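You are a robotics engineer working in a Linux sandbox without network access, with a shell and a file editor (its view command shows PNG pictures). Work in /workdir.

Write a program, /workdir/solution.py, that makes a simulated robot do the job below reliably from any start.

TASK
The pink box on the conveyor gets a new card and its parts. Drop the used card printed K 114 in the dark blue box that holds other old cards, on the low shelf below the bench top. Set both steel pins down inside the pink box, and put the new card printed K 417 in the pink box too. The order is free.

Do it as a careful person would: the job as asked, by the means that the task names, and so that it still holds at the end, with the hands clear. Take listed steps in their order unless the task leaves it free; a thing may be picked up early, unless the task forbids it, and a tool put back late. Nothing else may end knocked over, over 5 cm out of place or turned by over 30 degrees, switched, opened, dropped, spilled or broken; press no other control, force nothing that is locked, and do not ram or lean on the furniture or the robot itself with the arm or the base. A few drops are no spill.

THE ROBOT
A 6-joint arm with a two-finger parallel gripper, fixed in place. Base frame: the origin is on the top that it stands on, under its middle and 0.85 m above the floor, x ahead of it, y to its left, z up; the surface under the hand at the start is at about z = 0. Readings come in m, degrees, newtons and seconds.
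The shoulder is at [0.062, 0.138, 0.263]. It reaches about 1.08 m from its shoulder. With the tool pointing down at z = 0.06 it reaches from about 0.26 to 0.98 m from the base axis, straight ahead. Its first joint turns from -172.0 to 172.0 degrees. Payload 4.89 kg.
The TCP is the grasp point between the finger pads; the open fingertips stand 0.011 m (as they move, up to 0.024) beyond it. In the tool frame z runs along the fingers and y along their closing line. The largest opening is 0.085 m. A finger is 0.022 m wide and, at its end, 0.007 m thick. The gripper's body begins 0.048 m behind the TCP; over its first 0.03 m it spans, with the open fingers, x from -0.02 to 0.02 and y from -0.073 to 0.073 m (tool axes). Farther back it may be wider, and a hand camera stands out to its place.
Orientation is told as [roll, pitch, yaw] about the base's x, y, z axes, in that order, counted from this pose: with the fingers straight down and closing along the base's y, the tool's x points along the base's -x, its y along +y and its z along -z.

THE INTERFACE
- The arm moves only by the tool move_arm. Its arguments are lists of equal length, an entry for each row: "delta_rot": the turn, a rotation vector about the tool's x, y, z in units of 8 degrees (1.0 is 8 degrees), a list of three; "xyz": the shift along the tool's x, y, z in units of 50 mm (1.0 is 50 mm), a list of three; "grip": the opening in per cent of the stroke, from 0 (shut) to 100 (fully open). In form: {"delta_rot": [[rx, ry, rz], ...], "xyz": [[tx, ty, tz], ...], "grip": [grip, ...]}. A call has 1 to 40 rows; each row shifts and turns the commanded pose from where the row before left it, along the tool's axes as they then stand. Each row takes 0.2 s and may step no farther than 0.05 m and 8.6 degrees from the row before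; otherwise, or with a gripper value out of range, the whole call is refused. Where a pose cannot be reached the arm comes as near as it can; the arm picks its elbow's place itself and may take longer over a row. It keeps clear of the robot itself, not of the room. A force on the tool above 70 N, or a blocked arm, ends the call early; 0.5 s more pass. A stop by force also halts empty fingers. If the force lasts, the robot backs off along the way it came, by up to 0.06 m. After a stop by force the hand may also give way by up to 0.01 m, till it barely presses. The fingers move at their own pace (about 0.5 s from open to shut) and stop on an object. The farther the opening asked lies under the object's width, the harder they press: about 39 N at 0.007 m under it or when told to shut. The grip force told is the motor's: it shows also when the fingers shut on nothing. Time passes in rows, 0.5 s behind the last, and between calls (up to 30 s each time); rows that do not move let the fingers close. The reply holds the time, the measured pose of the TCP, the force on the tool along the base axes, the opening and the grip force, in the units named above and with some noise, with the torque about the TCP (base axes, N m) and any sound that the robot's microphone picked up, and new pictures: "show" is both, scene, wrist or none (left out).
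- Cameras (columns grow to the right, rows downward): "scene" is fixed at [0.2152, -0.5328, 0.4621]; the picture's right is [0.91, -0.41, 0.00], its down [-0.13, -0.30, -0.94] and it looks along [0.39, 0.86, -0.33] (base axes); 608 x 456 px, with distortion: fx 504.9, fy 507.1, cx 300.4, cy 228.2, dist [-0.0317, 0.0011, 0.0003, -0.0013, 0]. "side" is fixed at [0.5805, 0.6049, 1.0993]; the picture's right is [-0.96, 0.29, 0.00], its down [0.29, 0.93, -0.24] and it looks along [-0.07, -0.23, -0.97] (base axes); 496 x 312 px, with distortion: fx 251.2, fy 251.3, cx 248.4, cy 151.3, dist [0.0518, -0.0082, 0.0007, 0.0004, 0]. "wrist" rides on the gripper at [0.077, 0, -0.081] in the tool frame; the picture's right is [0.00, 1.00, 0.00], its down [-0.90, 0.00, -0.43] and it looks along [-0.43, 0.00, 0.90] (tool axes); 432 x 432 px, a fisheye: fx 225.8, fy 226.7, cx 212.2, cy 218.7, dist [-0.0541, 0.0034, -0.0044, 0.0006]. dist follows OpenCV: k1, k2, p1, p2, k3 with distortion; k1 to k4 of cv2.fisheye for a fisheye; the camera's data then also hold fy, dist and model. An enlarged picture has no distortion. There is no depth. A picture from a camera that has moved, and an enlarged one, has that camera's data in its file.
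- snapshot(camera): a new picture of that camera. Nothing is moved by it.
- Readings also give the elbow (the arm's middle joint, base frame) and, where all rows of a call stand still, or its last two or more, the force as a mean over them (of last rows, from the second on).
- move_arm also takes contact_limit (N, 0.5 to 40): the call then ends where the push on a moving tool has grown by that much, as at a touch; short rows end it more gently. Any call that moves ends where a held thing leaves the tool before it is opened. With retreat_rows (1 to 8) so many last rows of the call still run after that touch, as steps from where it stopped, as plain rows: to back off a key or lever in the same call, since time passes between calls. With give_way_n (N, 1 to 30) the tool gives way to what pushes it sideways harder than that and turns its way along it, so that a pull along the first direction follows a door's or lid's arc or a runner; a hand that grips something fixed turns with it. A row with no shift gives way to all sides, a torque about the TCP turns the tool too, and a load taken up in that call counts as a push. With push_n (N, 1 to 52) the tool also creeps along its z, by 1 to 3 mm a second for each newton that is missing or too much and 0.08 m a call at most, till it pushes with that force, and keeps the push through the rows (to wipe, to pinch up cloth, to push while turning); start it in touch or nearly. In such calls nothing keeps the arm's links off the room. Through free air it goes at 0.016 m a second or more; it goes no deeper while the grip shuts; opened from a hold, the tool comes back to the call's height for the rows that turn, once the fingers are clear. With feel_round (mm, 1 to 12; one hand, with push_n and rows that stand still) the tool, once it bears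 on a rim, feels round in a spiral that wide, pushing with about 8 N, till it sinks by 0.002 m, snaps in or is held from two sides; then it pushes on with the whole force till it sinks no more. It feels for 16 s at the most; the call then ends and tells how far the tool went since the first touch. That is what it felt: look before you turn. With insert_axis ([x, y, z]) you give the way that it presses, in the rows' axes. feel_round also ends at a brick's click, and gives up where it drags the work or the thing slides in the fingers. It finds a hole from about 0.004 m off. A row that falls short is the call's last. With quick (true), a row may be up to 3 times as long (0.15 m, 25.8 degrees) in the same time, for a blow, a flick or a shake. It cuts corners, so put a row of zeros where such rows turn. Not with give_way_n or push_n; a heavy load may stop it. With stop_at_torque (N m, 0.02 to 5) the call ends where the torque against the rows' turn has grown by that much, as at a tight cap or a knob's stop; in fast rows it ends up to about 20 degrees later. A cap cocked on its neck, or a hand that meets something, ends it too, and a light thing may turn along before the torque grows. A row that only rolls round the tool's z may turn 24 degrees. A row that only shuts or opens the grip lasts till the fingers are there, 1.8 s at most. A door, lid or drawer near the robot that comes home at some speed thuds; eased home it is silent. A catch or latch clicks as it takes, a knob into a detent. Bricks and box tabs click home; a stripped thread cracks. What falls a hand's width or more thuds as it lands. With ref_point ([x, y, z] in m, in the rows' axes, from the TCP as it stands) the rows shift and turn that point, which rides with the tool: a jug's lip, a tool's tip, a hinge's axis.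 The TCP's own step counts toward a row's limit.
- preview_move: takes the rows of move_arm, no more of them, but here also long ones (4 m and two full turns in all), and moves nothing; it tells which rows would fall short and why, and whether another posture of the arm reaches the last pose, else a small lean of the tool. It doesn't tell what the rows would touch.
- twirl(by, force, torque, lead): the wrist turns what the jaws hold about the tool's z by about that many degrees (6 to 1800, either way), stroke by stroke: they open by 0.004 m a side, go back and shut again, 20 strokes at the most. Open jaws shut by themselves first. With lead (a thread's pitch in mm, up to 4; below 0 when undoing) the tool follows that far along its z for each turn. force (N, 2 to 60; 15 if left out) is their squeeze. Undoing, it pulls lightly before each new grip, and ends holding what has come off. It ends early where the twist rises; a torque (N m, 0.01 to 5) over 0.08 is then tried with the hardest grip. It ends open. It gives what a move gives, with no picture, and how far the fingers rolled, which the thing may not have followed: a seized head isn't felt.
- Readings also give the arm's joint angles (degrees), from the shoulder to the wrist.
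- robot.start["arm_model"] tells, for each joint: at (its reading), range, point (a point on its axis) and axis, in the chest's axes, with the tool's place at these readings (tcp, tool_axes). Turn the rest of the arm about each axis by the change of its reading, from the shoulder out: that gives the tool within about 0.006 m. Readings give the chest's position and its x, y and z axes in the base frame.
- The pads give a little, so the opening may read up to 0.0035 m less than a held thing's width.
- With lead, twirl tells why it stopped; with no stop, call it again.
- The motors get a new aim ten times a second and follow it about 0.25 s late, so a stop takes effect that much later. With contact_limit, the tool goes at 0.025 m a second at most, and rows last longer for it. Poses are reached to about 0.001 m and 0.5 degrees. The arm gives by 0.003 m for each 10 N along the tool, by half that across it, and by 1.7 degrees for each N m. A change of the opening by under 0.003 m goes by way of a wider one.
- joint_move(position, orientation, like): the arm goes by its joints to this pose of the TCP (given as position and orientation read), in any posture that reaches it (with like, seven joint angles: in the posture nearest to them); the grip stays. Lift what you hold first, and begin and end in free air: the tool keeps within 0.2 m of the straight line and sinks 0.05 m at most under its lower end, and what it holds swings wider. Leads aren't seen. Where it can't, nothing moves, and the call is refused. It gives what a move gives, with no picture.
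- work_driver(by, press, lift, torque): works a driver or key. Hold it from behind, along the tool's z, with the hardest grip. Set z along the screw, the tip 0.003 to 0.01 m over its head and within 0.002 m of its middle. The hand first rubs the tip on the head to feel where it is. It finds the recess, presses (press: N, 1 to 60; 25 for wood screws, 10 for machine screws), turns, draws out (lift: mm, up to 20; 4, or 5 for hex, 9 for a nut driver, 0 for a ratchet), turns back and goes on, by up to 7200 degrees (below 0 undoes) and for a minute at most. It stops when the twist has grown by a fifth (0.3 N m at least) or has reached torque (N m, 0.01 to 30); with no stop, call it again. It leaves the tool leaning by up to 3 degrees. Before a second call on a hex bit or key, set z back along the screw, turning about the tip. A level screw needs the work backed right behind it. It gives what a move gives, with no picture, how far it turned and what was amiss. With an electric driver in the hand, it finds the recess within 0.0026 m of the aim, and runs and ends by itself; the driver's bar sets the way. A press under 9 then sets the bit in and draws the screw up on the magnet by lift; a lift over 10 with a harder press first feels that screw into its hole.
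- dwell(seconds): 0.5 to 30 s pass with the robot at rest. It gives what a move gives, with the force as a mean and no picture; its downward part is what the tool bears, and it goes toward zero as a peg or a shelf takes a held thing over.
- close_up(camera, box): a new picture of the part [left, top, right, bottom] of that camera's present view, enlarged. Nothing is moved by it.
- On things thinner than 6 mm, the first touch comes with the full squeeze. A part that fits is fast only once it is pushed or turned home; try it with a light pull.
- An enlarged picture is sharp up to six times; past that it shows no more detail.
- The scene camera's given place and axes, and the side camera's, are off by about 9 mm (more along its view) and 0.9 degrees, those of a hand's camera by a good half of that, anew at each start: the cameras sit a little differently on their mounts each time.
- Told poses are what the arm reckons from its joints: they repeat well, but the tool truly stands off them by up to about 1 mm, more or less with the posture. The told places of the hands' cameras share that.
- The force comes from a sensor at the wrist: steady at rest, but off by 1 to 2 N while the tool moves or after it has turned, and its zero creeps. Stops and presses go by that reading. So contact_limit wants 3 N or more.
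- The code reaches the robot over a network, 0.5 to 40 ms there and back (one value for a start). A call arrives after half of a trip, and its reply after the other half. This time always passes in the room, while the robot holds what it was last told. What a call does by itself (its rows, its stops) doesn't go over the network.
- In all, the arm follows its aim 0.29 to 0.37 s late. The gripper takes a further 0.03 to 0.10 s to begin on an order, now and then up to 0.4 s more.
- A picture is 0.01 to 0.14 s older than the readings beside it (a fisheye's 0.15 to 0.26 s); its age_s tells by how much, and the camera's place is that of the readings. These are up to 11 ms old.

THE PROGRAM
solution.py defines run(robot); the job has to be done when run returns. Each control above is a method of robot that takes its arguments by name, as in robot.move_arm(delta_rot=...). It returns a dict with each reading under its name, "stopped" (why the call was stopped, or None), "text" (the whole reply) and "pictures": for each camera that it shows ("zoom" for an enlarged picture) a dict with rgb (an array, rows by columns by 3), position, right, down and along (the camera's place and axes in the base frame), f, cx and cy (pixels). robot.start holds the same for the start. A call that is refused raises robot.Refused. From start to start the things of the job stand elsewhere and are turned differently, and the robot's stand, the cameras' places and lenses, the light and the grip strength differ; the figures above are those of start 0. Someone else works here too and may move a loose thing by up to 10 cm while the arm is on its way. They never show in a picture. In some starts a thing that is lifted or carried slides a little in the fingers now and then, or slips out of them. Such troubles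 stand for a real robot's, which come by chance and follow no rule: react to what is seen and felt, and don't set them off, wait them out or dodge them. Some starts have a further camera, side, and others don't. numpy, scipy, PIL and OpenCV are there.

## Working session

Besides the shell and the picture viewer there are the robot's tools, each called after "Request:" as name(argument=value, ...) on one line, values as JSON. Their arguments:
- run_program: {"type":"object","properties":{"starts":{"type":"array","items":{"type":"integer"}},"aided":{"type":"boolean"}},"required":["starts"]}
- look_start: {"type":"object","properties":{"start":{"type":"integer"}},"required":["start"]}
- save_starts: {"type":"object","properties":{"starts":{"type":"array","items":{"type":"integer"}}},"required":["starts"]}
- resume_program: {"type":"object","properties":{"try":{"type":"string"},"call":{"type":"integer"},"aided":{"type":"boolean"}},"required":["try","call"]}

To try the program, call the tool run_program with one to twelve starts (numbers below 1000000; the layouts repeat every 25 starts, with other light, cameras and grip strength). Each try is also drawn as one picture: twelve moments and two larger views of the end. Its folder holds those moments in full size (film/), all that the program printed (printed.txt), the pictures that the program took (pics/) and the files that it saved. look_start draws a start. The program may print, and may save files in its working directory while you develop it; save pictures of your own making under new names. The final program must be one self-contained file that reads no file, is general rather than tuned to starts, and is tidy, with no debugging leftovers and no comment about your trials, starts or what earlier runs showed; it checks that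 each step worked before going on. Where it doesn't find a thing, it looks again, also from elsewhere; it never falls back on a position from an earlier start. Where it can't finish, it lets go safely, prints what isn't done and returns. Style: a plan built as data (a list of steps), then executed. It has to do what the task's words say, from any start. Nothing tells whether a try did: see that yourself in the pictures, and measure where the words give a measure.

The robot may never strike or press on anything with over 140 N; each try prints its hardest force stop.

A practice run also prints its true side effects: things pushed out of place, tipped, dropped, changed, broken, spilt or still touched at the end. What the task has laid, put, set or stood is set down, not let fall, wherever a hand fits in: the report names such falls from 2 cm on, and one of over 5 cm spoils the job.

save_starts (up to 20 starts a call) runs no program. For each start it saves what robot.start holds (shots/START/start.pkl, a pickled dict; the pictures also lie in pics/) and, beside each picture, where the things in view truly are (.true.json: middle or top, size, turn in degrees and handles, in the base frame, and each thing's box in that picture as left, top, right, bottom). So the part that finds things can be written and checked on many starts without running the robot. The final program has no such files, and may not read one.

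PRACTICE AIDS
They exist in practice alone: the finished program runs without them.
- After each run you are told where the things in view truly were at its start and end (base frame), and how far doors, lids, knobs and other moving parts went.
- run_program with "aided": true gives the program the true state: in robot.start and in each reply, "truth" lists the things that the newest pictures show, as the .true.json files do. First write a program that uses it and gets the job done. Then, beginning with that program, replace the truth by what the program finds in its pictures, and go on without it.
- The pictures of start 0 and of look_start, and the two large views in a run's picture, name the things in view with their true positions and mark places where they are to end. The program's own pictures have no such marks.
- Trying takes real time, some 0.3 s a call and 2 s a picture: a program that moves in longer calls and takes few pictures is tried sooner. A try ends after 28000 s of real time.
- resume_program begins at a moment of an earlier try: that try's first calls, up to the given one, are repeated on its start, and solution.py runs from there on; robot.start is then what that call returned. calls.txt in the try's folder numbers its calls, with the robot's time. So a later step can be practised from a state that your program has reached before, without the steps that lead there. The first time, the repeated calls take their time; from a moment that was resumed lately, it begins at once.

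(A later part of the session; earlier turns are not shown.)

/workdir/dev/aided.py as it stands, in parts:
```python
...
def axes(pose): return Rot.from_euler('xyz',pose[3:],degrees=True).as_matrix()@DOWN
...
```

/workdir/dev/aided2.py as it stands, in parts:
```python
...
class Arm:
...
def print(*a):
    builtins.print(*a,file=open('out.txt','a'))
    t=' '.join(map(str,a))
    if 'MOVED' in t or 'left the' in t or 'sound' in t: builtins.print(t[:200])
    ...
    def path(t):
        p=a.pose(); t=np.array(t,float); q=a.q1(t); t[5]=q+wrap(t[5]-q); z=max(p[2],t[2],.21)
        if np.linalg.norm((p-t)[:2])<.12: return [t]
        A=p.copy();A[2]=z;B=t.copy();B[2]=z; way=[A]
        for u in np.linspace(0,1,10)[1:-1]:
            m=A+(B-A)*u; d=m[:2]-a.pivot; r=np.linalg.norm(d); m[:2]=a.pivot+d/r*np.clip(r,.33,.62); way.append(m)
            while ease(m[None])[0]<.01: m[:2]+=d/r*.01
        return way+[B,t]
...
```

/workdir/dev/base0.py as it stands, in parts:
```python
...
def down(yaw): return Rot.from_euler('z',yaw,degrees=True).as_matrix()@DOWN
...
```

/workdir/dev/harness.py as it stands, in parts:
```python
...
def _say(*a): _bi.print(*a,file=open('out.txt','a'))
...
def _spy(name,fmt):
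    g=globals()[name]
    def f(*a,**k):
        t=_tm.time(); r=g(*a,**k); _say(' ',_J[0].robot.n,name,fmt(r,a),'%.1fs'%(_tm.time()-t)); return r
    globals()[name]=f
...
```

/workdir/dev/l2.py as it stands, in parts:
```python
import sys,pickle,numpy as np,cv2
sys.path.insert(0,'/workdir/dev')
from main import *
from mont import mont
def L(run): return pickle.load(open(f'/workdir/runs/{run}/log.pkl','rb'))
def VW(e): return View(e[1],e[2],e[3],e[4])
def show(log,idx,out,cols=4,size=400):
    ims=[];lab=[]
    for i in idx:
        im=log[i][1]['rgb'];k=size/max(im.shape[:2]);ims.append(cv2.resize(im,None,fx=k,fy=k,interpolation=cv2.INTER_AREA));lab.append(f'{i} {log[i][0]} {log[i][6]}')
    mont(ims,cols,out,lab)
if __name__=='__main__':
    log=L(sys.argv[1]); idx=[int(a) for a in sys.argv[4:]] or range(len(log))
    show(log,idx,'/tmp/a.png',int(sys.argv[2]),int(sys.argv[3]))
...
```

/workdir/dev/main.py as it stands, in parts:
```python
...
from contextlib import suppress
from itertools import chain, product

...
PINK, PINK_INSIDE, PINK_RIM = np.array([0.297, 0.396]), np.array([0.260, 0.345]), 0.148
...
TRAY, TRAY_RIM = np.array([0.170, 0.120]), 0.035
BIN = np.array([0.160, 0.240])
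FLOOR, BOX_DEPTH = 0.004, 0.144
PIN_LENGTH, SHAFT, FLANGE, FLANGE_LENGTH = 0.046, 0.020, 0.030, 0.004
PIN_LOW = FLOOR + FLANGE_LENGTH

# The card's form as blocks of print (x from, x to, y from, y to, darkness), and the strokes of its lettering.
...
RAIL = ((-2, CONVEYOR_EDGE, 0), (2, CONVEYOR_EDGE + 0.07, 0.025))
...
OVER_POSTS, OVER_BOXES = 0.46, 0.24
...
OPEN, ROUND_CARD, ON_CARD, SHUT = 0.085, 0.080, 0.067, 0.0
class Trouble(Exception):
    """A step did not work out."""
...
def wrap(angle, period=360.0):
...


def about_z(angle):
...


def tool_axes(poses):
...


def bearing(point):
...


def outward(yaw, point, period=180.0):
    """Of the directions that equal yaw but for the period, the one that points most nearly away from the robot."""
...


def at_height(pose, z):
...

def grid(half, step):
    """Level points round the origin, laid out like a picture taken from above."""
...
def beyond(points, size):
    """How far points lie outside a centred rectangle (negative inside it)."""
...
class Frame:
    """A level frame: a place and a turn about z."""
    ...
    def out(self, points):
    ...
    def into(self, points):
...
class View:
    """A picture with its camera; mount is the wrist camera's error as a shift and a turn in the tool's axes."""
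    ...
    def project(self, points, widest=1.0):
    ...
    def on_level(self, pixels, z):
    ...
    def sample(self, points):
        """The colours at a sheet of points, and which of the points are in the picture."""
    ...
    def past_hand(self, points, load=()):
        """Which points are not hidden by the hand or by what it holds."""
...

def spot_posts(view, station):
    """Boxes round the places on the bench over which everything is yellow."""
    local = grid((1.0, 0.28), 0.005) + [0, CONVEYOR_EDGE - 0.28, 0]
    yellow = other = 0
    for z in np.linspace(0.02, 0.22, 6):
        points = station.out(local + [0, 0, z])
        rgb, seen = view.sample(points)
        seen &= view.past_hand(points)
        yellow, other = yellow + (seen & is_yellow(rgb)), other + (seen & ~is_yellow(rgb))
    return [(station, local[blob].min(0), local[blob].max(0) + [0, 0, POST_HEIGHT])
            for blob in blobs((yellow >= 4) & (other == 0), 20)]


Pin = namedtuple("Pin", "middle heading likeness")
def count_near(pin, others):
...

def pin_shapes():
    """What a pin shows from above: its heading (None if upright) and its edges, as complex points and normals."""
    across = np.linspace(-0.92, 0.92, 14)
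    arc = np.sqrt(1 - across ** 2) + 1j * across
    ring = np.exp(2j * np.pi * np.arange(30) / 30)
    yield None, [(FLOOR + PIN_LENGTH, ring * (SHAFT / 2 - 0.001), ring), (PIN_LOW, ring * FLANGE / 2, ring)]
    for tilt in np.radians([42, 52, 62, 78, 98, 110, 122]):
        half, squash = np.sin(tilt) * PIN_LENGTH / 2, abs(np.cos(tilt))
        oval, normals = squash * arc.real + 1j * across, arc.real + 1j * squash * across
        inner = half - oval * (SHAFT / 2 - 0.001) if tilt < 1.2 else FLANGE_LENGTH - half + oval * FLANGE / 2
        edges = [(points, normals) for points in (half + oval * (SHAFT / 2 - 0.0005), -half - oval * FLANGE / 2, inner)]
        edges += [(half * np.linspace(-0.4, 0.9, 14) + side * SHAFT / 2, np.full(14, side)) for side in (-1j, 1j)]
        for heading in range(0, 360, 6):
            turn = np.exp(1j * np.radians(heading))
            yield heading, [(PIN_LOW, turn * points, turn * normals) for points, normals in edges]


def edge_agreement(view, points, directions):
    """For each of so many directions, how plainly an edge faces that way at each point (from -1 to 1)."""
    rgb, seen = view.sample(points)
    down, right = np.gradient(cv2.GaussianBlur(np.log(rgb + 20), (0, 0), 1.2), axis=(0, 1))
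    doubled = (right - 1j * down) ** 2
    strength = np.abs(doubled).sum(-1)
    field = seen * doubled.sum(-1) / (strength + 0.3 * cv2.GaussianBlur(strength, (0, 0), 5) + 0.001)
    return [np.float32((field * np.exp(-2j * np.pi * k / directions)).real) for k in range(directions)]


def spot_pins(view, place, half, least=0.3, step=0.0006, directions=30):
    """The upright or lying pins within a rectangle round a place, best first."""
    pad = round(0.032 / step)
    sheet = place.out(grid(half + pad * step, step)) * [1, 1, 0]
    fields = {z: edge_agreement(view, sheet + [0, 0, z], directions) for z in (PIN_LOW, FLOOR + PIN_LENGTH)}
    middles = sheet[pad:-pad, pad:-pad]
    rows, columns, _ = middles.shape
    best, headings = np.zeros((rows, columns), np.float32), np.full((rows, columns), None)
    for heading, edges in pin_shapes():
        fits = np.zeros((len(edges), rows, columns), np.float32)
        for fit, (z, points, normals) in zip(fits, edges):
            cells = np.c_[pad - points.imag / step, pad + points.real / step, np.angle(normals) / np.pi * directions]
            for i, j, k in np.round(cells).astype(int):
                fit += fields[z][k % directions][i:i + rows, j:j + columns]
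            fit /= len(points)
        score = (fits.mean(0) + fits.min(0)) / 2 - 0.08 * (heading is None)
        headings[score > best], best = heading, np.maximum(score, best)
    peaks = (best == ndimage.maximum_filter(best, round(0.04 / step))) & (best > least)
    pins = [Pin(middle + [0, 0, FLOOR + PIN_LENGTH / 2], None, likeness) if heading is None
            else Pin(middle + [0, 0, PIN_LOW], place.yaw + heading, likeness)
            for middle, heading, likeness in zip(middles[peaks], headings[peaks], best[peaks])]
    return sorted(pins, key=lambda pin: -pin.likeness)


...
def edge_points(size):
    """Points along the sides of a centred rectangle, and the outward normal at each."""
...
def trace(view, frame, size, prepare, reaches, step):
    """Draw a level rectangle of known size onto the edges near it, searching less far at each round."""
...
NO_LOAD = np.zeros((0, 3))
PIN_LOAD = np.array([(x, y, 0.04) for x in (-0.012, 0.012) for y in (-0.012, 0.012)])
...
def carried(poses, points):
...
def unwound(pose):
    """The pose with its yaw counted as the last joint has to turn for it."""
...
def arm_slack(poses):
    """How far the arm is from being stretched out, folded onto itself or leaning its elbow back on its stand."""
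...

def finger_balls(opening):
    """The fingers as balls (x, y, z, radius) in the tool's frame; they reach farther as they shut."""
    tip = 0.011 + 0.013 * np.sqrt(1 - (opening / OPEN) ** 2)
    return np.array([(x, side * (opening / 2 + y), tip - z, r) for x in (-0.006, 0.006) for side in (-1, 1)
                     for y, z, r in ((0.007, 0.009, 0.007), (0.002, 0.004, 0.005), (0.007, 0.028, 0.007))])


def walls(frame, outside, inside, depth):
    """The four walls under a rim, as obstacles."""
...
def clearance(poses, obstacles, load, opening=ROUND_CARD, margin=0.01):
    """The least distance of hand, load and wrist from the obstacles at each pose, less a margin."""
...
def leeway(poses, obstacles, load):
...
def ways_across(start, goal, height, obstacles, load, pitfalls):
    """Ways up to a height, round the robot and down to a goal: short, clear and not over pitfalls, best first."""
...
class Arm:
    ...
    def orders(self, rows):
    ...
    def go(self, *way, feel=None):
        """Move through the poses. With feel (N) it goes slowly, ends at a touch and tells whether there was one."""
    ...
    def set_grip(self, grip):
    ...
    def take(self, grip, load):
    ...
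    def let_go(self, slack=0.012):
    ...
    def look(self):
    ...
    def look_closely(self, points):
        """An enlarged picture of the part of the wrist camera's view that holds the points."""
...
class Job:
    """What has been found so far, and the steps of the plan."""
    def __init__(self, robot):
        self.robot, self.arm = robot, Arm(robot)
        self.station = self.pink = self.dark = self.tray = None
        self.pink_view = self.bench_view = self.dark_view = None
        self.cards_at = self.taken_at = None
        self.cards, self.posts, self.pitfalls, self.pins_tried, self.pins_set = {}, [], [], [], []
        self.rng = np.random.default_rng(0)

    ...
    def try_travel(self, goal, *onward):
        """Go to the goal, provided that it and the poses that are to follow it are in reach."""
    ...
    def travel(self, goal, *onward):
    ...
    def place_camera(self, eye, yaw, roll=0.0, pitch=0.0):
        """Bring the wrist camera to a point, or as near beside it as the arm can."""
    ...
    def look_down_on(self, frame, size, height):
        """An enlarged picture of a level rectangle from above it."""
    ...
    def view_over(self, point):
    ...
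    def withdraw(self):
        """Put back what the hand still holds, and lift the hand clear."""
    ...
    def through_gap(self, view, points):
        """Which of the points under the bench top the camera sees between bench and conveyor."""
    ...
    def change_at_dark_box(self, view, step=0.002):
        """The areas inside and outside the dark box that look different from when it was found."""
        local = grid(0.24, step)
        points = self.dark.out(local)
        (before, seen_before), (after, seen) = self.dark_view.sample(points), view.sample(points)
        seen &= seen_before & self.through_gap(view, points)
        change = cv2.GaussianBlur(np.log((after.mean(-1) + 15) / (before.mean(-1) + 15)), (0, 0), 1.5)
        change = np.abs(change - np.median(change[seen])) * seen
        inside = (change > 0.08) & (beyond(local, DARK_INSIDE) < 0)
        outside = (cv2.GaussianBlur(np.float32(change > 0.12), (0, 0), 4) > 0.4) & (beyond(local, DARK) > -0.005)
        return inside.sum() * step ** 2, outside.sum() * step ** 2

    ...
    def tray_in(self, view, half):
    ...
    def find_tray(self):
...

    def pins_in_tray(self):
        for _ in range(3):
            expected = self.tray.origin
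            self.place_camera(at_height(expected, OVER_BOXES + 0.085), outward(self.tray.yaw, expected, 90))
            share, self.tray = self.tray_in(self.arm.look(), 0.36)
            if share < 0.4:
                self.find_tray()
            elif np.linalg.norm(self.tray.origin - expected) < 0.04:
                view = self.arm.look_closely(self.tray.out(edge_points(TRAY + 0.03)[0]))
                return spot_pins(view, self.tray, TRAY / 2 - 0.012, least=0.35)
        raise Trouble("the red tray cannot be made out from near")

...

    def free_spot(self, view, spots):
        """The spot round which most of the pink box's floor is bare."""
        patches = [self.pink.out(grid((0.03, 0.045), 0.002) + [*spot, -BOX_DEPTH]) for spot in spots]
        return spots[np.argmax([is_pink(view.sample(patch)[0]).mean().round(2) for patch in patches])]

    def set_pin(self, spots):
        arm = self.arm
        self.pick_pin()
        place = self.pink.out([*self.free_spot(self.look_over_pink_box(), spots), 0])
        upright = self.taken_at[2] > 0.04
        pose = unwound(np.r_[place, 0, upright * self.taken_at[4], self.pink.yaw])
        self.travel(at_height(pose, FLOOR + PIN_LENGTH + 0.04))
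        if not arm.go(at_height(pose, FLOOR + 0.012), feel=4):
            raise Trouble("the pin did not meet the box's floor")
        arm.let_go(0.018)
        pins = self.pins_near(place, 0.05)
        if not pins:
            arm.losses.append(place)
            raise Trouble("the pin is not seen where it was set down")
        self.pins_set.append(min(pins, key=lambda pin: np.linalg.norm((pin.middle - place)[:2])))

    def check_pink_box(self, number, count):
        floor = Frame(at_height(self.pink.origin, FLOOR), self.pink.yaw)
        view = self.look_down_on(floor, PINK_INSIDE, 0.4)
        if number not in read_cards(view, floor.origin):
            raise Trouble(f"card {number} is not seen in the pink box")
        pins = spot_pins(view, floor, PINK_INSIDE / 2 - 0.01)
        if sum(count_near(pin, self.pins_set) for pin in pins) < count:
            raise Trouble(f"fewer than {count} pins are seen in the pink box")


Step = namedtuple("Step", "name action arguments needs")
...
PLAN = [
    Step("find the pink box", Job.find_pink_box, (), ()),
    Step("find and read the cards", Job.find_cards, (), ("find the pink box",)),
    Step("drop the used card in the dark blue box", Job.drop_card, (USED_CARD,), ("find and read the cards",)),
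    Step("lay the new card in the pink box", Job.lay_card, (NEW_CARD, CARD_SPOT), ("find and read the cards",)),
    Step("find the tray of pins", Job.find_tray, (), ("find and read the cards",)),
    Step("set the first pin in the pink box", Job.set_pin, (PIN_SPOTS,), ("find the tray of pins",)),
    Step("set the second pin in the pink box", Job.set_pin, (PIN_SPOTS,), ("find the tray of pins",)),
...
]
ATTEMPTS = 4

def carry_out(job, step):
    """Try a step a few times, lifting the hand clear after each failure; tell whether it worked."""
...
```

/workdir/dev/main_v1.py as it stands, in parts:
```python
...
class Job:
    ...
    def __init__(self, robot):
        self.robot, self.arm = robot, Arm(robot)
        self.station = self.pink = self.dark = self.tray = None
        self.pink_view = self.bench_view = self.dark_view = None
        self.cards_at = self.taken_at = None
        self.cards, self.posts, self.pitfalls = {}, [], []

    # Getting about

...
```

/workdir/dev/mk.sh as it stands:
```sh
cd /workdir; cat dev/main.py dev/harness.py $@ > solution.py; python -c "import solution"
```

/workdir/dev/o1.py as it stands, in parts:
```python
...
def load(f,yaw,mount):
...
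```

View /tmp/a.png

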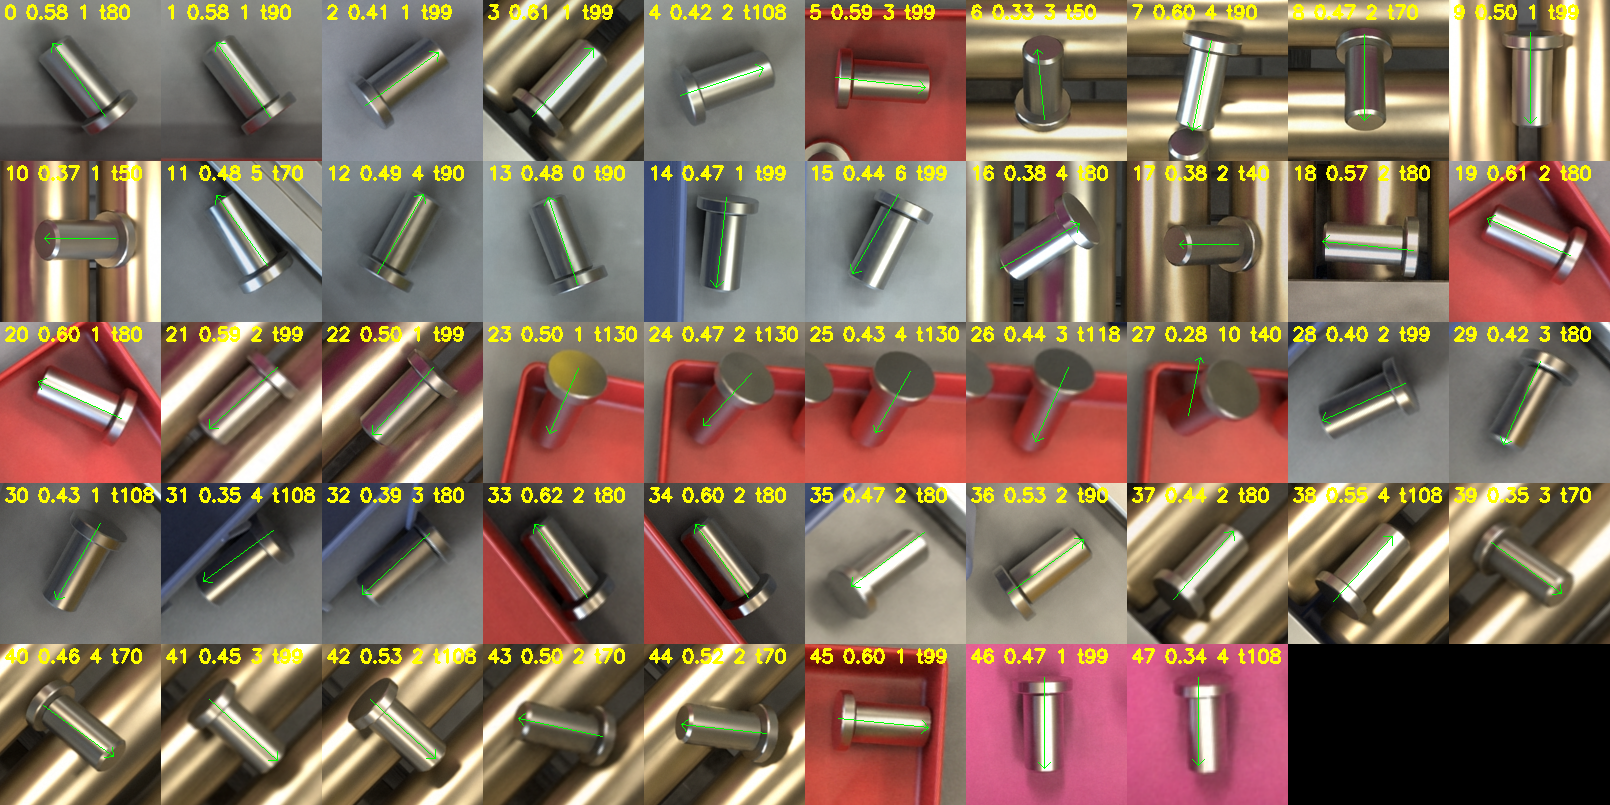

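```bash
cd /workdir && python - <<'E'
import re
p='dev/main.py'; s=open(p).read()
def rep(a,b):
    global s
    assert s.count(a)==1,a
    s=s.replace(a,b)
def between(a,b,new):
    global s
    i=s.index(a); j=s.index(b,i); s=s[:i]+new+s[j:]
rep('''PIN_LENGTH, SHAFT, FLANGE, FLANGE_LENGTH = 0.046, 0.020, 0.030, 0.004
PIN_LOW = FLOOR + FLANGE_LENGTH
''','''PIN_LENGTH, TIP, SHAFT, FLANGE, FLANGE_LENGTH = 0.046, 0.018, 0.020, 0.030, 0.006
LYING_AXIS, BETWEEN_ROLLERS = 0.013, -0.011
''')
between('def pin_shapes():','def edge_agreement','''def pin_shapes():
    """What a pin shows from above: its heading (None if upright) and its edges (height, complex points, normals)."""
    ring = np.exp(2j * np.pi * np.arange(30) / 30)
    yield None, [(PIN_LENGTH, ring * TIP / 2, ring), (FLANGE_LENGTH, ring * FLANGE / 2, ring)]
    across, gleams = np.linspace(0.065, 0.85, 7), np.tile([0.5, 0.15, 0.65, 0.3], 3)
    bulge = np.sqrt(1 - across ** 2)
    for tilt in np.radians(np.arange(40, 131, 10)):
        foot, neck, tip = 1.03 * np.sin(tilt) * (np.array([0, FLANGE_LENGTH, PIN_LENGTH - 0.0005]) - PIN_LENGTH / 2)
        shaft, flange, edges = np.linspace(neck, tip, 14)[1:-1], np.linspace(foot, neck, 6)[1:-1], []
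        for side in (-1j, 1j):
            oval, normals = side * across - np.cos(tilt) * bulge, bulge - side * across * np.cos(tilt)
            edges += [(x + oval * width / 2, normals) for x, width in ((foot, FLANGE), (neck, FLANGE), (tip, TIP))]
            outline = np.r_[shaft + side * SHAFT / 2, flange + side * FLANGE / 2]
            streaks = shaft + (side * gleams - np.cos(tilt)) * SHAFT / 2
            edges += [(points, np.full(len(points), side)) for points in (outline, streaks)]
        for heading in range(0, 360, 6):
            turn = np.exp(1j * np.radians(heading))
            yield heading, [(LYING_AXIS, turn * points, turn * normals) for points, normals in edges]


''')
rep('''    """The upright or lying pins within a rectangle round a place, best first."""
    pad = round(0.032 / step)
    sheet = place.out(grid(half + pad * step, step)) * [1, 1, 0]
    fields = {z: edge_agreement(view, sheet + [0, 0, z], directions) for z in (PIN_LOW, FLOOR + PIN_LENGTH)}
''','''    """The upright or lying pins within a rectangle round a place on a floor, best first."""
    pad = round(0.032 / step)
    sheet = place.out(grid(half + pad * step, step))
    fields = {z: edge_agreement(view, sheet + [0, 0, z], directions) for z in (FLANGE_LENGTH, LYING_AXIS, PIN_LENGTH)}
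''')
rep("for i, j, k in np.round(cells).astype(int):","for i, j, k in np.round(cells).astype(int).tolist():")
rep('''    pins = [Pin(middle + [0, 0, FLOOR + PIN_LENGTH / 2], None, likeness) if heading is None
            else Pin(middle + [0, 0, PIN_LOW], place.yaw + heading, likeness)
''','''    pins = [Pin(middle + [0, 0, PIN_LENGTH / 2], None, likeness) if heading is None
            else Pin(middle + [0, 0, LYING_AXIS], place.yaw + heading, likeness)
''')
open(p,'w').write(s)
E
cat > dev/o6.py <<'E'
import sys,pickle,glob,time; sys.path.insert(0,'/workdir/dev')
from l2 import *
R=[]
for n,(d,i,pic,pose,op,mount,t) in enumerate(pickle.load(open('/tmp/pins.pkl','rb'))):
    v=View(pic,pose,op,mount); c=np.array(t['centre'])
    p=spot_pins(v,Frame(at_height(c,0.004 if c[2]>0.015 else 0 if c[2]>0.0115 else BETWEEN_ROLLERS)),0.03,0.05)[0]
    R.append((p.likeness,1e3*np.linalg.norm((p.middle-c)[:2]),p.heading is None))
R=np.array(R); print('lying',np.percentile(R[:,:2],[5,10,25,50,75,90],axis=0).round(2).T,R[:,2].sum())
U=[];N=[];t0=time.time()
for d in sorted(glob.glob('runs/020_*')):
    log=pickle.load(open(d+'/log.pkl','rb'))
    for e in log[-9:]:
        if e[1].get('model')=='fisheye': continue
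        v=VW(e); c=v.on_level(np.array([len(v.rgb[0])/2,len(v.rgb)/2]),0.004)[0]
        for p in spot_pins(v,Frame(c),0.14 if e is log[-1] else 0.07,0.15):
            t=min(e[5]['steel pin'],key=lambda t:np.linalg.norm(t['centre']-p.middle)); err=np.linalg.norm((t['centre']-p.middle)[:2])
            if err<0.01:
                if t['tilt']<5: U.append((p.likeness,1e3*err,p.heading is None))
            else: N.append(p.likeness)
U=np.array(U); print('upright',len(U),U[:,2].sum(),np.percentile(U[:,:2],[0,10,50,100],axis=0).round(2).T); print('neg',np.sort(N)[::-1][:15].round(2),time.time()-t0)
E
python dev/o6.py; python dev/o1.py | cut -c1-150
```

```text
lying [[0.2  0.27 0.3  0.36 0.43 0.49]
 [0.6  0.85 1.34 2.03 3.06 4.48]] 0.0
upright 75 75.0 [[0.46 0.52 0.58 0.7 ]
 [0.42 0.74 1.45 4.05]]
neg [0.31 0.31 0.29 0.29 0.29 0.28 0.28 0.28 0.27 0.27 0.27 0.27 0.27 0.27
 0.26] 80.86102414131165
137 [ 0.773 -0.247] 0.1 [([0.788, -0.242], 171.0, 0.21)]
142 [ 0.867 -0.149] 0.1 [([0.852, -0.099], 75.0, 0.23), ([0.887, -0.135], 81.0, 0.21)]
146 [ 0.751 -0.404] 0.1 []
151 [ 0.641 -0.152] 0.1 []
155 [ 0.571 -0.084] 0.035 []
159 [ 0.717 -0.134] 0.035 []
164 [ 0.646 -0.406] 0.1 []
168 [ 0.844 -0.184] 0.1 [([0.946, -0.201], 15.0, 0.21)]
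172 [ 0.769 -0.024] 0.1 []
177 [ 0.715 -0.472] 0.1 [([0.779, -0.511], 93.0, 0.38)]
181 [ 0.723 -0.447] 0.035 []
197 [ 0.667 -0.536] 0.1 []
201 [ 0.771 -0.248] 0.1 [([0.789, -0.242], 171.0, 0.23)]
205 [ 0.644 -0.405] 0.1 [([0.741, -0.448], 231.0, 0.26)]
209 [ 0.748 -0.412] 0.035 [([0.748, -0.449], 225.0, 0.37)]
214 [ 0.642 -0.152] 0.1 []
218 [ 0.57  -0.083] 0.035 []
222 [ 0.867 -0.149] 0.1 [([0.88, -0.137], 69.0, 0.22), ([0.849, -0.098], 75.0, 0.22)]
226 [ 0.749 -0.403] 0.1 []
231 [ 0.517 -0.279] 0.1 []
235 [ 0.845 -0.185] 0.1 []
239 [ 0.714 -0.472] 0.1 [([0.747, -0.45], 225.0, 0.46)]
244 [ 0.749 -0.414] 0.035 [([0.748, -0.449], 225.0, 0.37)]
248 [ 0.681 -0.504] 0.035 []
252 [ 0.769 -0.022] 0.1 []
256 [ 0.519 -0.534] 0.1 []
261 [ 0.514 -0.025] 0.1 [([0.51, 0.013], 249.0, 0.23), ([0.594, 0.013], -9.0, 0.21)]
265 [ 0.502 -0.015] 0.035 [([0.508, 0.016], 237.0, 0.23)]
269 [0.504 0.066] 0.035 [([0.507, 0.058], 243.0, 0.25)]
273 [ 0.873 -0.021] 0.1 []
278 [ 0.39  -0.407] 0.1 []
282 [ 0.389 -0.154] 0.1 [([0.435, -0.083], 87.0, 0.22)]
286 [ 0.439 -0.077] 0.035 []
```

```bash
cd /workdir && python - <<'E'
import re
p='dev/main.py'; s=open(p).read()
def rep(a,b):
    global s
    assert s.count(a)==1,a
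    s=s.replace(a,b)
def between(a,b,new):
    global s
    i=s.index(a); j=s.index(b,i); s=s[:i]+new+s[j:]
rep('''def spot_posts(view, station):''','''def difference(before, after, points, visible):
    """How much the brightness at a sheet of points differs between two pictures, apart from their exposure."""
    (then, seen_then), (now, seen) = before.sample(points), after.sample(points)
    seen &= seen_then & visible
    change = cv2.GaussianBlur(np.log((now.mean(-1) + 15) / (then.mean(-1) + 15)), (0, 0), 1.5)
    return np.abs(change - np.median(change[seen])) * seen


def spot_changes(before, after, step=0.0012):
    """The strength and the place of each change of about a pin's size on the bench top."""
    points = grid(0.42, step) + at_height(before.eye, LYING_AXIS)
    change = difference(before, after, points, before.past_hand(points))
    change = cv2.GaussianBlur(change, (0, 0), 0.008 / step) - cv2.GaussianBlur(change, (0, 0), 0.03 / step)
    peaks = (change == ndimage.maximum_filter(change, round(0.07 / step))) & (change > 0.025)
    return list(zip(change[peaks], points[peaks]))


def spot_posts(view, station):''')
rep('''        (before, seen_before), (after, seen) = self.dark_view.sample(points), view.sample(points)
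        seen &= seen_before & self.through_gap(view, points)
        change = cv2.GaussianBlur(np.log((after.mean(-1) + 15) / (before.mean(-1) + 15)), (0, 0), 1.5)
        change = np.abs(change - np.median(change[seen])) * seen
''','''        change = difference(self.dark_view, view, points, self.through_gap(view, points))
''')
rep('''def finger_balls(opening):
    """The fingers as balls (x, y, z, radius) in the tool's frame; they reach farther as they shut."""
    tip = 0.011 + 0.013 * np.sqrt(1 - (opening / OPEN) ** 2)
''','''def finger_reach(opening):
    """How far the fingertips stand beyond the TCP; they reach farther as they shut."""
    return 0.011 + 0.013 * np.sqrt(1 - (opening / OPEN) ** 2)


def finger_balls(opening):
    """The fingers as balls (x, y, z, radius) in the tool's frame."""
    tip = finger_reach(opening)
''')
rep('''        self.cards, self.posts, self.pitfalls, self.pins_tried, self.pins_set = {}, [], [], [], []
''','''        self.cards, self.posts, self.pitfalls = {}, [], []
        self.way_views, self.pins_tried, self.pins_set = [], [], []
''')
between('    def pins_in_tray(self):','    def free_spot','''    def survey_way(self):
        """Take pictures from the pink box to the tray, against which a pin that falls on the way will show."""
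        self.arm.grip = OPEN
        self.way_views = [self.view_over(point) for point in np.linspace(self.pink.origin, self.tray.origin, 3)]

    def pins_in_tray(self):
        for _ in range(3):
            expected = self.tray.origin
            self.place_camera(at_height(expected, OVER_BOXES + 0.085), outward(self.tray.yaw, expected, 90))
            share, self.tray = self.tray_in(self.arm.look(), 0.36)
            if share < 0.4:
                self.find_tray()
            elif np.linalg.norm(self.tray.origin - expected) < 0.04:
                view = self.arm.look_closely(self.tray.out(edge_points(TRAY + 0.03)[0]))
                rim = trace(view, self.tray, TRAY, redness, (0.008, 0.003), 0.0007).frame
                self.tray = Frame(view.on_level(view.project(rim.origin), TRAY_RIM)[0], rim.yaw)
                return spot_pins(view, Frame(at_height(rim.origin, FLOOR), rim.yaw), TRAY / 2 - 0.01, least=0.2)
        raise Trouble("the red tray cannot be made out from near")

    def floor_under(self, point):
        """The level frame on which a pin at this point rests."""
        boxed = min(beyond(self.tray.into(point), TRAY), beyond(self.pink.into(point), PINK_INSIDE)) < 0
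        on_rollers = self.station.into(point)[1] > RAIL[1][1]
        return Frame(at_height(point, FLOOR if boxed else BETWEEN_ROLLERS * on_rollers), self.station.yaw)

    def pins_near(self, point, half, least):
        """The pins round a point, but for those already set down."""
        place = self.floor_under(point)
        pins = spot_pins(self.look_down_on(place, np.full(2, 2 * half + 0.07), 0.32), place, half, least)
        return [pin for pin in pins if not count_near(pin, self.pins_set)]

    def changed_places(self):
        """Where the way from the tray to the pink box looks different from before, the plainest change first."""
        changes, known = [], [pin.middle for pin in self.pins_set]
        for before in reversed(self.way_views):
            self.travel(before.pose)
            changes += spot_changes(before, self.arm.look())
        for _, place in sorted(changes, key=lambda entry: -entry[0]):
            is_new = all(np.linalg.norm((place - other)[:2]) > 0.03 for other in known)
            if is_new and beyond(self.tray.into(place), TRAY) > 0:
                known.append(place)
                yield place

    def pin_sightings(self):
        """What looks like a pin: in the tray, then where something has changed, then round where one was last."""
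        def seen_from_above(places, half=0.025, least=0.18):
            for place in places:
                with suppress(OutOfReach):
                    yield from self.pins_near(place, half, least)[:1]

        in_tray = self.pins_in_tray()
        yield from (pin for pin in in_tray if pin.heading is None)
        yield from seen_from_above(pin.middle for pin in in_tray[:2])
        yield from seen_from_above(islice(self.changed_places(), 5))
        tiles = (point + shift for point in [self.tray.origin, *self.arm.losses[-1:]]
                 for shift in sorted(grid(0.18, 0.18).reshape(-1, 3), key=np.linalg.norm) @ self.station.axes.T)
        yield from seen_from_above(pin.middle for pin in seen_from_above(tiles, 0.1, 0.33))

    def find_pin(self):
        """The first plain sighting of a pin, or else the best; each earlier try at a place makes it more doubtful."""
        found = []
        for pin in self.pin_sightings():
            found.append((pin.likeness - 0.02 * count_near(pin, self.pins_tried), pin))
            if found[-1][0] > 0.26:
                break
        if not found:
            raise Trouble("no pin is to be seen")
        return max(found, key=lambda entry: entry[0])[1]

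    def grips_on(self, pin):
        """Grips (pose, width, opening) on a pin, the roomiest first; one set aside sweeps the pin off a wall."""
        lying, grips = pin.heading is not None, []
        tray = walls(self.tray, TRAY, TRAY - 0.008, TRAY_RIM) if lying else []
        obstacles = (walls(self.pink, PINK - 0.02, PINK_INSIDE, PINK_RIM) + walls(self.pink, PINK, PINK_INSIDE, 0.05)
                     + walls(self.cards_at, BIN, BIN - 0.01, self.cards_at.origin[2]) + [(self.station, *RAIL)] + tray)
        choices = (product((0, -0.008, 0.008), (0, -15, 15, -30, 30), (0, -15, 15), (0, -0.004, 0.004)) if lying
                   else product([0], (0, -15, -25), [0], [0]))
        shift, pitch, twist, nudge = np.array(list(choices)).T
        variety = 40 * min(count_near(pin, self.pins_tried), 2)
        for turn, sweep in product((0, 90, 180, 270), (0, -1, 1) if lying else [0]):
            side = Frame(pin.middle, turn + (pin.heading if lying else self.tray.yaw))
            width = PIN_LENGTH if lying and turn % 180 else SHAFT
            opening, aside = width + (0.036 if sweep else 0.014), nudge + 0.017 * sweep
            behind = shift + lying * 0.015 * np.sin(np.radians(pitch))
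            places = side.out(np.c_[behind, aside, np.full(len(shift), -0.005 if lying else 0.018)])
            poses = np.c_[places, 0 * pitch, pitch, side.yaw + twist]
            off_walls = clearance(poses + [0, 0, 0.012, 0, 0, 0], obstacles, NO_LOAD, opening, 0)
            off_pin = (opening - width) / 2 - abs(aside)
            jaws = carried(poses, np.linspace([0, -opening / 2, 0], [0, opening / 2, 0], 30))
            astride = sum(((frame.into(jaws) > low) & (frame.into(jaws) < high)).all(-1).any(1)
                          for frame, low, high in obstacles)
            cost = (abs(wrap(side.yaw - bearing(pin.middle))) / 2 + 5e3 * abs(shift) + 6 * abs(pitch) + 3 * abs(twist)
                    + 3e4 * np.maximum(0.003 - off_walls, 0) + 0.6e6 * width * (0.007 - off_pin) + 500 * astride
                    + self.rng.uniform(0, variety, len(poses)) + self.rng.uniform(0, variety))
            if lying:
                in_groove = pin.middle[2] < LYING_AXIS / 2 and abs(wrap(pin.heading - self.station.yaw - 90, 180)) < 20
                cost += 100 * (in_groove == (width == SHAFT))
            usable = leeway(poses, self.posts, NO_LOAD) > 0
            usable &= arm_slack(np.array([at_height(pose, OVER_BOXES) for pose in poses])) > 0
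            if usable.any():
                grips.append((cost[usable].min(), unwound(poses[usable][cost[usable].argmin()]), width, opening))
        return [grip for _, *grip in sorted(grips, key=lambda entry: entry[0])[:4]]

    def pick_pin(self):
        arm = self.arm
        arm.grip = OPEN
        pin = self.find_pin()
        grips = self.grips_on(pin)
        self.pins_tried.append(pin)
        for pose, width, opening in grips:
            arm.grip = opening
            along = np.r_[tool_axes(pose)[:, 2], 0, 0, 0]
            above = at_height(pose - 0.15 * along, OVER_BOXES - 0.05)
            if not self.try_travel(above, pose):
                continue
            arm.go(pose - 0.015 * along, feel=4)
            if arm.pose[2] - finger_reach(opening) < pin.middle[2] + 0.014:
                arm.set_grip(width + 0.004)
                arm.go(pose, feel=4)
                self.taken_at = arm.pose
                arm.take(SHUT, PIN_LOAD)
                return arm.go(above)
            arm.go(above)
        raise Trouble("the fingers do not get round the pin")

''')
rep("pins = self.pins_near(place, 0.05)","pins = self.pins_near(place, 0.04, 0.22)")
rep("pins = spot_pins(view, floor, PINK_INSIDE / 2 - 0.01)","pins = spot_pins(view, floor, PINK_INSIDE / 2 - 0.01, least=0.22)")
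rep("def spot_pins(view, place, half, least=0.3, step","def spot_pins(view, place, half, least, step")
rep("from itertools import chain, product","from itertools import chain, islice, product")
rep('''    Step("set the first pin''','''    Step("survey the pins' way", Job.survey_way, (), ("find the tray of pins",)),
    Step("set the first pin''')
rep("ATTEMPTS = 4","ATTEMPTS = 6")
open(p,'w').write(s)
E
cat > dev/x1.py <<'E'

# experiment: let pins fall, and have the program find and pick them again
_TRAY_SHARE=0.6; _N=8
def _chg(r,a):
    return [(round(float(k),3),round(1e3*min(np.linalg.norm((t['centre']-p)[:2]) for t in _T['steel pin']))) for k,p in sorted(r,key=lambda e:-e[0])[:5]]
_spy('spot_changes',_chg)
def _run(robot):
    job=Job(robot); arm=job.arm
    for step in PLAN[:6]: carry_out(job,step)
    rng=np.random.default_rng(int(abs(robot.start['pictures']['wrist']['rgb'].astype(int).sum()))%9999)
    fp=job.find_pin; go=job.grips_on
    def find():
        n=robot.n; p=fp(); t=min(_T['steel pin'],key=lambda t:np.linalg.norm(t['centre']-p.middle))
        _say('FOUND',len(_LOG)-1,robot.n-n,job.station.into(p.middle).round(3)[:2].tolist(),'tray',round(1e3*beyond(job.tray.into(p.middle),TRAY)),'hd',p.heading and round(wrap(p.heading-job.station.yaw)),round(float(p.likeness),2),'err',round(1e3*np.linalg.norm((p.middle-t['centre'])[:2])),'tilt',t['tilt']); return p
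    def grips(pin):
        for pose,w,o in go(pin):
            _say('GRIP',round(w*1e3),round(o*1e3),((pin.middle-pose[:3])@about_z(pose[5])*1e3).round().astype(int)[:2].tolist(),'p%d'%pose[4]); yield pose,w,o
    job.find_pin=find; job.grips_on=lambda pin:_lazy(pin,go(pin))
    if rng.random()<0.8: carry_out(job,PLAN[6])
    for it in range(_N):
        if not carry_out(job,Step('pick',Job.pick_pin,(),())): _say('FAIL pick'); break
        try:
            if rng.random()<_TRAY_SHARE:
                p=unwound(np.r_[job.tray.out([rng.uniform(-.05,.05),rng.uniform(-.03,.03),rng.uniform(0.06,0.14)]),0,0,outward(job.tray.yaw,job.tray.origin,90)]); job.travel(at_height(p,0.2)); p[3:5]=rng.normal(0,10,2).clip(-18,18); arm.go(p); arm.let_go(0.02)
            else:
                goal=unwound(np.r_[job.pink.out([0.05,-0.02,0.12]),0,0,job.pink.yaw]) if np.linalg.norm(job.station.into(arm.pose[:3])[:2])>0.4 else unwound(np.r_[at_height(job.tray.origin,0.24)-0.08*job.station.axes[:,0],0,0,job.pink.yaw])
                arm.go(at_height(arm.pose,0.24))
                ways=ways_across(arm.pose,goal,OVER_BOXES,job.obstacles(),arm.load,job.pitfalls)
                if not ways: _say('NOWAY'); ways=ways_across(arm.pose,goal,OVER_POSTS,job.obstacles(),arm.load,job.pitfalls)
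                rows=arm.rows(ways[0],0.03,6)[:40]; k=int(rng.integers(2,len(rows)-2)); rows=rows[:k+4]; o=arm.orders(rows); o['grip']=[0 if i<k else 80 for i in range(len(rows))]
                arm.reading=robot.move_arm(**o); arm.load=NO_LOAD
            arm.losses.append(arm.pose[:3]); _say('DROP')
        except Trouble as e: _say('FAIL',e)
        job.withdraw()
    else:
        for step in PLAN[6+len(job.pins_set):]: carry_out(job,step)
def _lazy(pin,grips):
    for pose,w,o in grips:
        _say('GRIP',round(w*1e3),round(o*1e3),((pin.middle-pose[:3])@about_z(pose[5])*1e3).round().astype(int)[:2].tolist(),'p%d'%pose[4]); yield pose,w,o
ATTEMPTS=3
E
cat > dev/xs.sh <<'E'
for d in runs/$1; do echo == $d; sed -n '/STEP find the tray/,$p' $d/out.txt | grep -E "FOUND|FAIL|NOWAY|GRIP|take|left the" | sed -E 's/take [0-9]+ [0-9.]+ \[[^,]*,[^,]*,([^,]*),.*\] ([0-9.]+).*/take\1 \2/; s/.*left the tool.*/SLIP/; s/GRIP/G/' | cut -c1-90 | paste -sd' ' | sed 's/FOUND/\nF/g; s/  */ /g'; done
E
awk 'length>120' dev/main.py; sh dev/mk.sh dev/x1.py
```

```text
(no output)
```

Request:
run_program(starts=[130,128,104], aided=true)

```text
start 130: the program ran to its end; ended at 707 s after 457 calls; force stops 0; side effects: pin was dropped, not set down; steel pin was let fall 20 cm into its place; picture: runs/023_start130/film.png
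truly, at the start (base frame, m): used card middle [0.67, 0.245, 0.125], turned 0.0 degrees; small plastic box middle [0.334, 0.418, -0.223], turned 23.0 degrees; steel pin middle [0.868, 0.163, 0.027], turned 47.0 degrees; plastic box middle [0.2, 0.7, 0.074], turned 0.0 degrees; steel pin middle [0.918, 0.16, 0.027], turned 52.0 degrees; box card middle [0.67, 0.33, 0.125], turned 0.0 degrees; right card clip middle [0.345, 0.612, 0.06], turned to -0.0 degrees (shut 0.0, open 12.0)
truly, at the end (base frame, m): used card middle [0.317, 0.407, -0.292], turned 117.0 degrees; small plastic box middle [0.334, 0.418, -0.223], turned 23.0 degrees; steel pin middle [0.245, 0.683, 0.027], turned 45.0 degrees; plastic box middle [0.2, 0.7, 0.074], turned 0.0 degrees; steel pin middle [0.807, 0.367, 0.023], turned 141.0 degrees; box card middle [0.199, 0.768, 0.004], turned 1.0 degrees; conveyor roller middle [0.745, 0.705, -0.025], turned to -14.5 degrees (shut 0.0, open 360.0); conveyor roller middle [0.685, 0.705, -0.025], turned to 23.0 degrees (shut 0.0, open 360.0); conveyor roller middle [0.805, 0.705, -0.025], turned to 0.0 degrees (shut 0.0, open 360.0); conveyor roller middle [0.625, 0.705, -0.025], turned to 0.0 degrees (shut 0.0, open 360.0); parts bin middle [0.661, 0.275, 0.063], turned 0.0 degrees; conveyor roller middle [0.865, 0.705, -0.025], turned to 0.0 degrees (shut 0.0, open 360.0); conveyor roller middle [0.565, 0.705, -0.025], turned to 0.0 degrees (shut 0.0, open 360.0); conveyor roller middle [0.925, 0.705, -0.025], turned to 0.0 degrees (shut 0.0, open 360.0); conveyor roller middle [0.505, 0.705, -0.025], turned to 0.0 degrees (shut 0.0, open 360.0); conveyor roller middle [0.985, 0.705, -0.025], turned to 0.0 degrees (shut 0.0, open 360.0)
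truly, parts that move: right card clip turns from 0 (shut) to 12 (open) degrees: -0 at the start, -0 to -0 on the way, -0 at the end; conveyor roller turns from 0 (shut) to 360 (open) degrees: 0 at the start, -14.5 to 0.1 on the way, -14.5 at the end; conveyor roller turns from 0 (shut) to 360 (open) degrees: 0 at the start, 0 to 23 on the way, 23 at the end; conveyor roller turns from 0 (shut) to 360 (open) degrees: 0 at the start, 0 to 0 on the way, 0 at the end; conveyor roller turns from 0 (shut) to 360 (open) degrees: 0 at the start, 0 to 0 on the way, 0 at the end; conveyor roller turns from 0 (shut) to 360 (open) degrees: 0 at the start, 0 to 0 on the way, 0 at the end; conveyor roller turns from 0 (shut) to 360 (open) degrees: 0 at the start, 0 to 0 on the way, 0 at the end; conveyor roller turns from 0 (shut) to 360 (open) degrees: 0 at the start, 0 to 0 on the way, 0 at the end
pick: the fingers are empty
pick: the fingers are empty
pick: the fingers are empty

start 128: the program ran to its end; ended at 902 s after 555 calls; force stops 0; side effects: pin is still touched; picture: runs/023_start128/film.png
truly, at the start (base frame, m): used card middle [0.647, -0.3, 0.125], turned -45.0 degrees; small plastic box middle [0.512, 0.047, -0.223], turned -179.0 degrees; steel pin middle [0.659, -0.568, 0.027], turned 2.0 degrees; plastic box middle [0.636, 0.354, 0.074], turned -45.0 degrees; steel pin middle [0.693, -0.606, 0.027], turned 7.0 degrees; box card middle [0.707, -0.24, 0.125], turned -45.0 degrees; parts bin middle [0.662, -0.273, 0.063], turned -45.0 degrees
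truly, at the end (base frame, m): used card middle [0.504, 0.041, -0.292], turned 89.0 degrees; small plastic box middle [0.512, 0.047, -0.223], turned -179.0 degrees; steel pin middle [0.657, 0.311, 0.027], turned 1.0 degrees; plastic box middle [0.636, 0.354, 0.074], turned -45.0 degrees; steel pin middle [0.684, 0.334, 0.286], turned -52.0 degrees; box card middle [0.686, 0.404, 0.004], turned -45.0 degrees; right card clip middle [0.677, 0.189, 0.06], turned to -0.0 degrees (shut 0.0, open 12.0); conveyor roller middle [0.738, 0.259, -0.025], turned to 0.0 degrees (shut 0.0, open 360.0); conveyor roller middle [0.778, 0.22, -0.025], turned to -4.5 degrees (shut 0.0, open 360.0); conveyor roller middle [0.817, 0.18, -0.025], turned to 2.4 degrees (shut 0.0, open 360.0); clamp jaw middle [0.811, 0.613, 0.068], slid to 0.0 (shut 0.0, open 0.04); conveyor roller middle [0.856, 0.142, -0.025], turned to -1.3 degrees (shut 0.0, open 360.0); conveyor roller middle [0.5, 0.497, -0.025], turned to 0.0 degrees (shut 0.0, open 360.0)
truly, parts that move: right card clip turns from 0 (shut) to 12 (open) degrees: -0 at the start, -0 to -0 on the way, -0 at the end; conveyor roller turns from 0 (shut) to 360 (open) degrees: 0 at the start, 0 to 0 on the way, 0 at the end; conveyor roller turns from 0 (shut) to 360 (open) degrees: 0 at the start, 0 to 0.7 on the way, 0.7 at the end; conveyor roller turns from 0 (shut) to 360 (open) degrees: 0 at the start, 0 to 0 on the way, 0 at the end; conveyor roller turns from 0 (shut) to 360 (open) degrees: 0 at the start, 0 to 0 on the way, 0 at the end; conveyor roller turns from 0 (shut) to 360 (open) degrees: 0 at the start, -4.7 to 0 on the way, -4.5 at the end; conveyor roller turns from 0 (shut) to 360 (open) degrees: 0 at the start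, 0 to 0 on the way, 0 at the end; conveyor roller turns from 0 (shut) to 360 (open) degrees: 0 at the start, 0 to 0 on the way, 0 at the end
slip 141 [0.8398, -0.0846, 0.0751] 0.0 19.6
pick: the fingers are empty
slip 169 [0.7069, -0.5682, 0.235] 0.0 20.3
slip 206 [0.6668, -0.602, 0.1831] 0.0 19.3
pick: the fingers are empty
slip 260 [0.721, -0.55, 0.24] 0.0 19.2
slip 316 [0.8455, -0.0017, 0.1829] 0.0 20.8
pick: the fingers are empty
slip 381 [0.757, 0.1806, 0.1636] 0.0 20.7
pick: the fingers are empty
slip 462 [0.8422, -0.2682, 0.0646] 0.0 19.3
set the second pin in the pink box: the fingers are empty
slip 500 [0.8441, -0.2636, 0.1765] 0.0 20.7
set the second pin in the pink box: the fingers are empty
set the second pin in the pink box: the fingers are empty
check the pink box: fewer than 2 pins are seen in the pink box
check the pink box: fewer than 2 pins are seen in the pink box
check the pink box: fewer than 2 pins are seen in the pink box

start 104: the program ran to its end; ended at 822 s after 547 calls; force stops 0; side effects: none; picture: runs/023_start104/film.png
truly, at the start (base frame, m): used card middle [0.245, -0.57, 0.125], turned -90.0 degrees; small plastic box middle [0.364, -0.152, -0.223], turned -171.0 degrees; steel pin middle [0.089, -0.768, 0.027], turned -43.0 degrees; plastic box middle [0.7, -0.1, 0.074], turned -90.0 degrees; steel pin middle [0.086, -0.818, 0.027], turned -38.0 degrees; box card middle [0.33, -0.57, 0.125], turned -90.0 degrees; right card clip middle [0.612, -0.245, 0.06], turned to -0.0 degrees (shut 0.0, open 12.0)
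truly, at the end (base frame, m): used card middle [0.361, -0.155, -0.292], turned -80.0 degrees; small plastic box middle [0.364, -0.152, -0.223], turned -171.0 degrees; steel pin middle [0.682, -0.165, 0.017], turned -101.0 degrees; plastic box middle [0.7, -0.1, 0.074], turned -90.0 degrees; steel pin middle [0.684, -0.101, 0.027], turned 163.0 degrees; box card middle [0.335, -0.545, 0.073], turned -89.0 degrees; right card clip middle [0.612, -0.245, 0.06], turned to -0.0 degrees (shut 0.0, open 12.0); conveyor roller middle [0.705, -0.239, -0.025], turned to 0.0 degrees (shut 0.0, open 360.0); conveyor roller middle [0.705, -0.295, -0.025], turned to 0.0 degrees (shut 0.0, open 360.0); conveyor roller middle [0.705, -0.351, -0.025], turned to 0.0 degrees (shut 0.0, open 360.0); clamp jaw middle [1.007, -0.041, 0.068], slid to 0.0 (shut 0.0, open 0.04); conveyor roller middle [0.705, -0.405, -0.025], turned to 0.0 degrees (shut 0.0, open 360.0); conveyor roller middle [0.705, 0.097, -0.025], turned to 0.0 degrees (shut 0.0, open 360.0)
truly, parts that move: right card clip turns from 0 (shut) to 12 (open) degrees: -0 at the start, -0 to -0 on the way, -0 at the end; conveyor roller turns from 0 (shut) to 360 (open) degrees: 0 at the start, 0 to 0 on the way, 0 at the end; conveyor roller turns from 0 (shut) to 360 (open) degrees: 0 at the start, 0 to 0 on the way, 0 at the end; conveyor roller turns from 0 (shut) to 360 (open) degrees: 0 at the start, 0 to 0 on the way, 0 at the end; conveyor roller turns from 0 (shut) to 360 (open) degrees: 0 at the start, 0 to 0 on the way, 0 at the end; conveyor roller turns from 0 (shut) to 360 (open) degrees: 0 at the start, 0 to 0 on the way, 0 at the end; conveyor roller turns from 0 (shut) to 360 (open) degrees: 0 at the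 start, 0 to 0 on the way, 0 at the end; conveyor roller turns from 0 (shut) to 360 (open) degrees: 0 at the start, 0 to 0 on the way, 0 at the end
lay the new card in the pink box: the pink box is no longer where it was
lay the new card in the pink box: the pink box is no longer where it was
lay the new card in the pink box: the pink box is no longer where it was
set the second pin in the pink box: the pin is not seen where it was set down
slip 519 [0.3103, -0.66, 0.1226] 0.0358 0.0
check the pink box: card K 417 is not seen in the pink box
check the pink box: card K 417 is not seen in the pink box
check the pink box: card K 417 is not seen in the pink box
```

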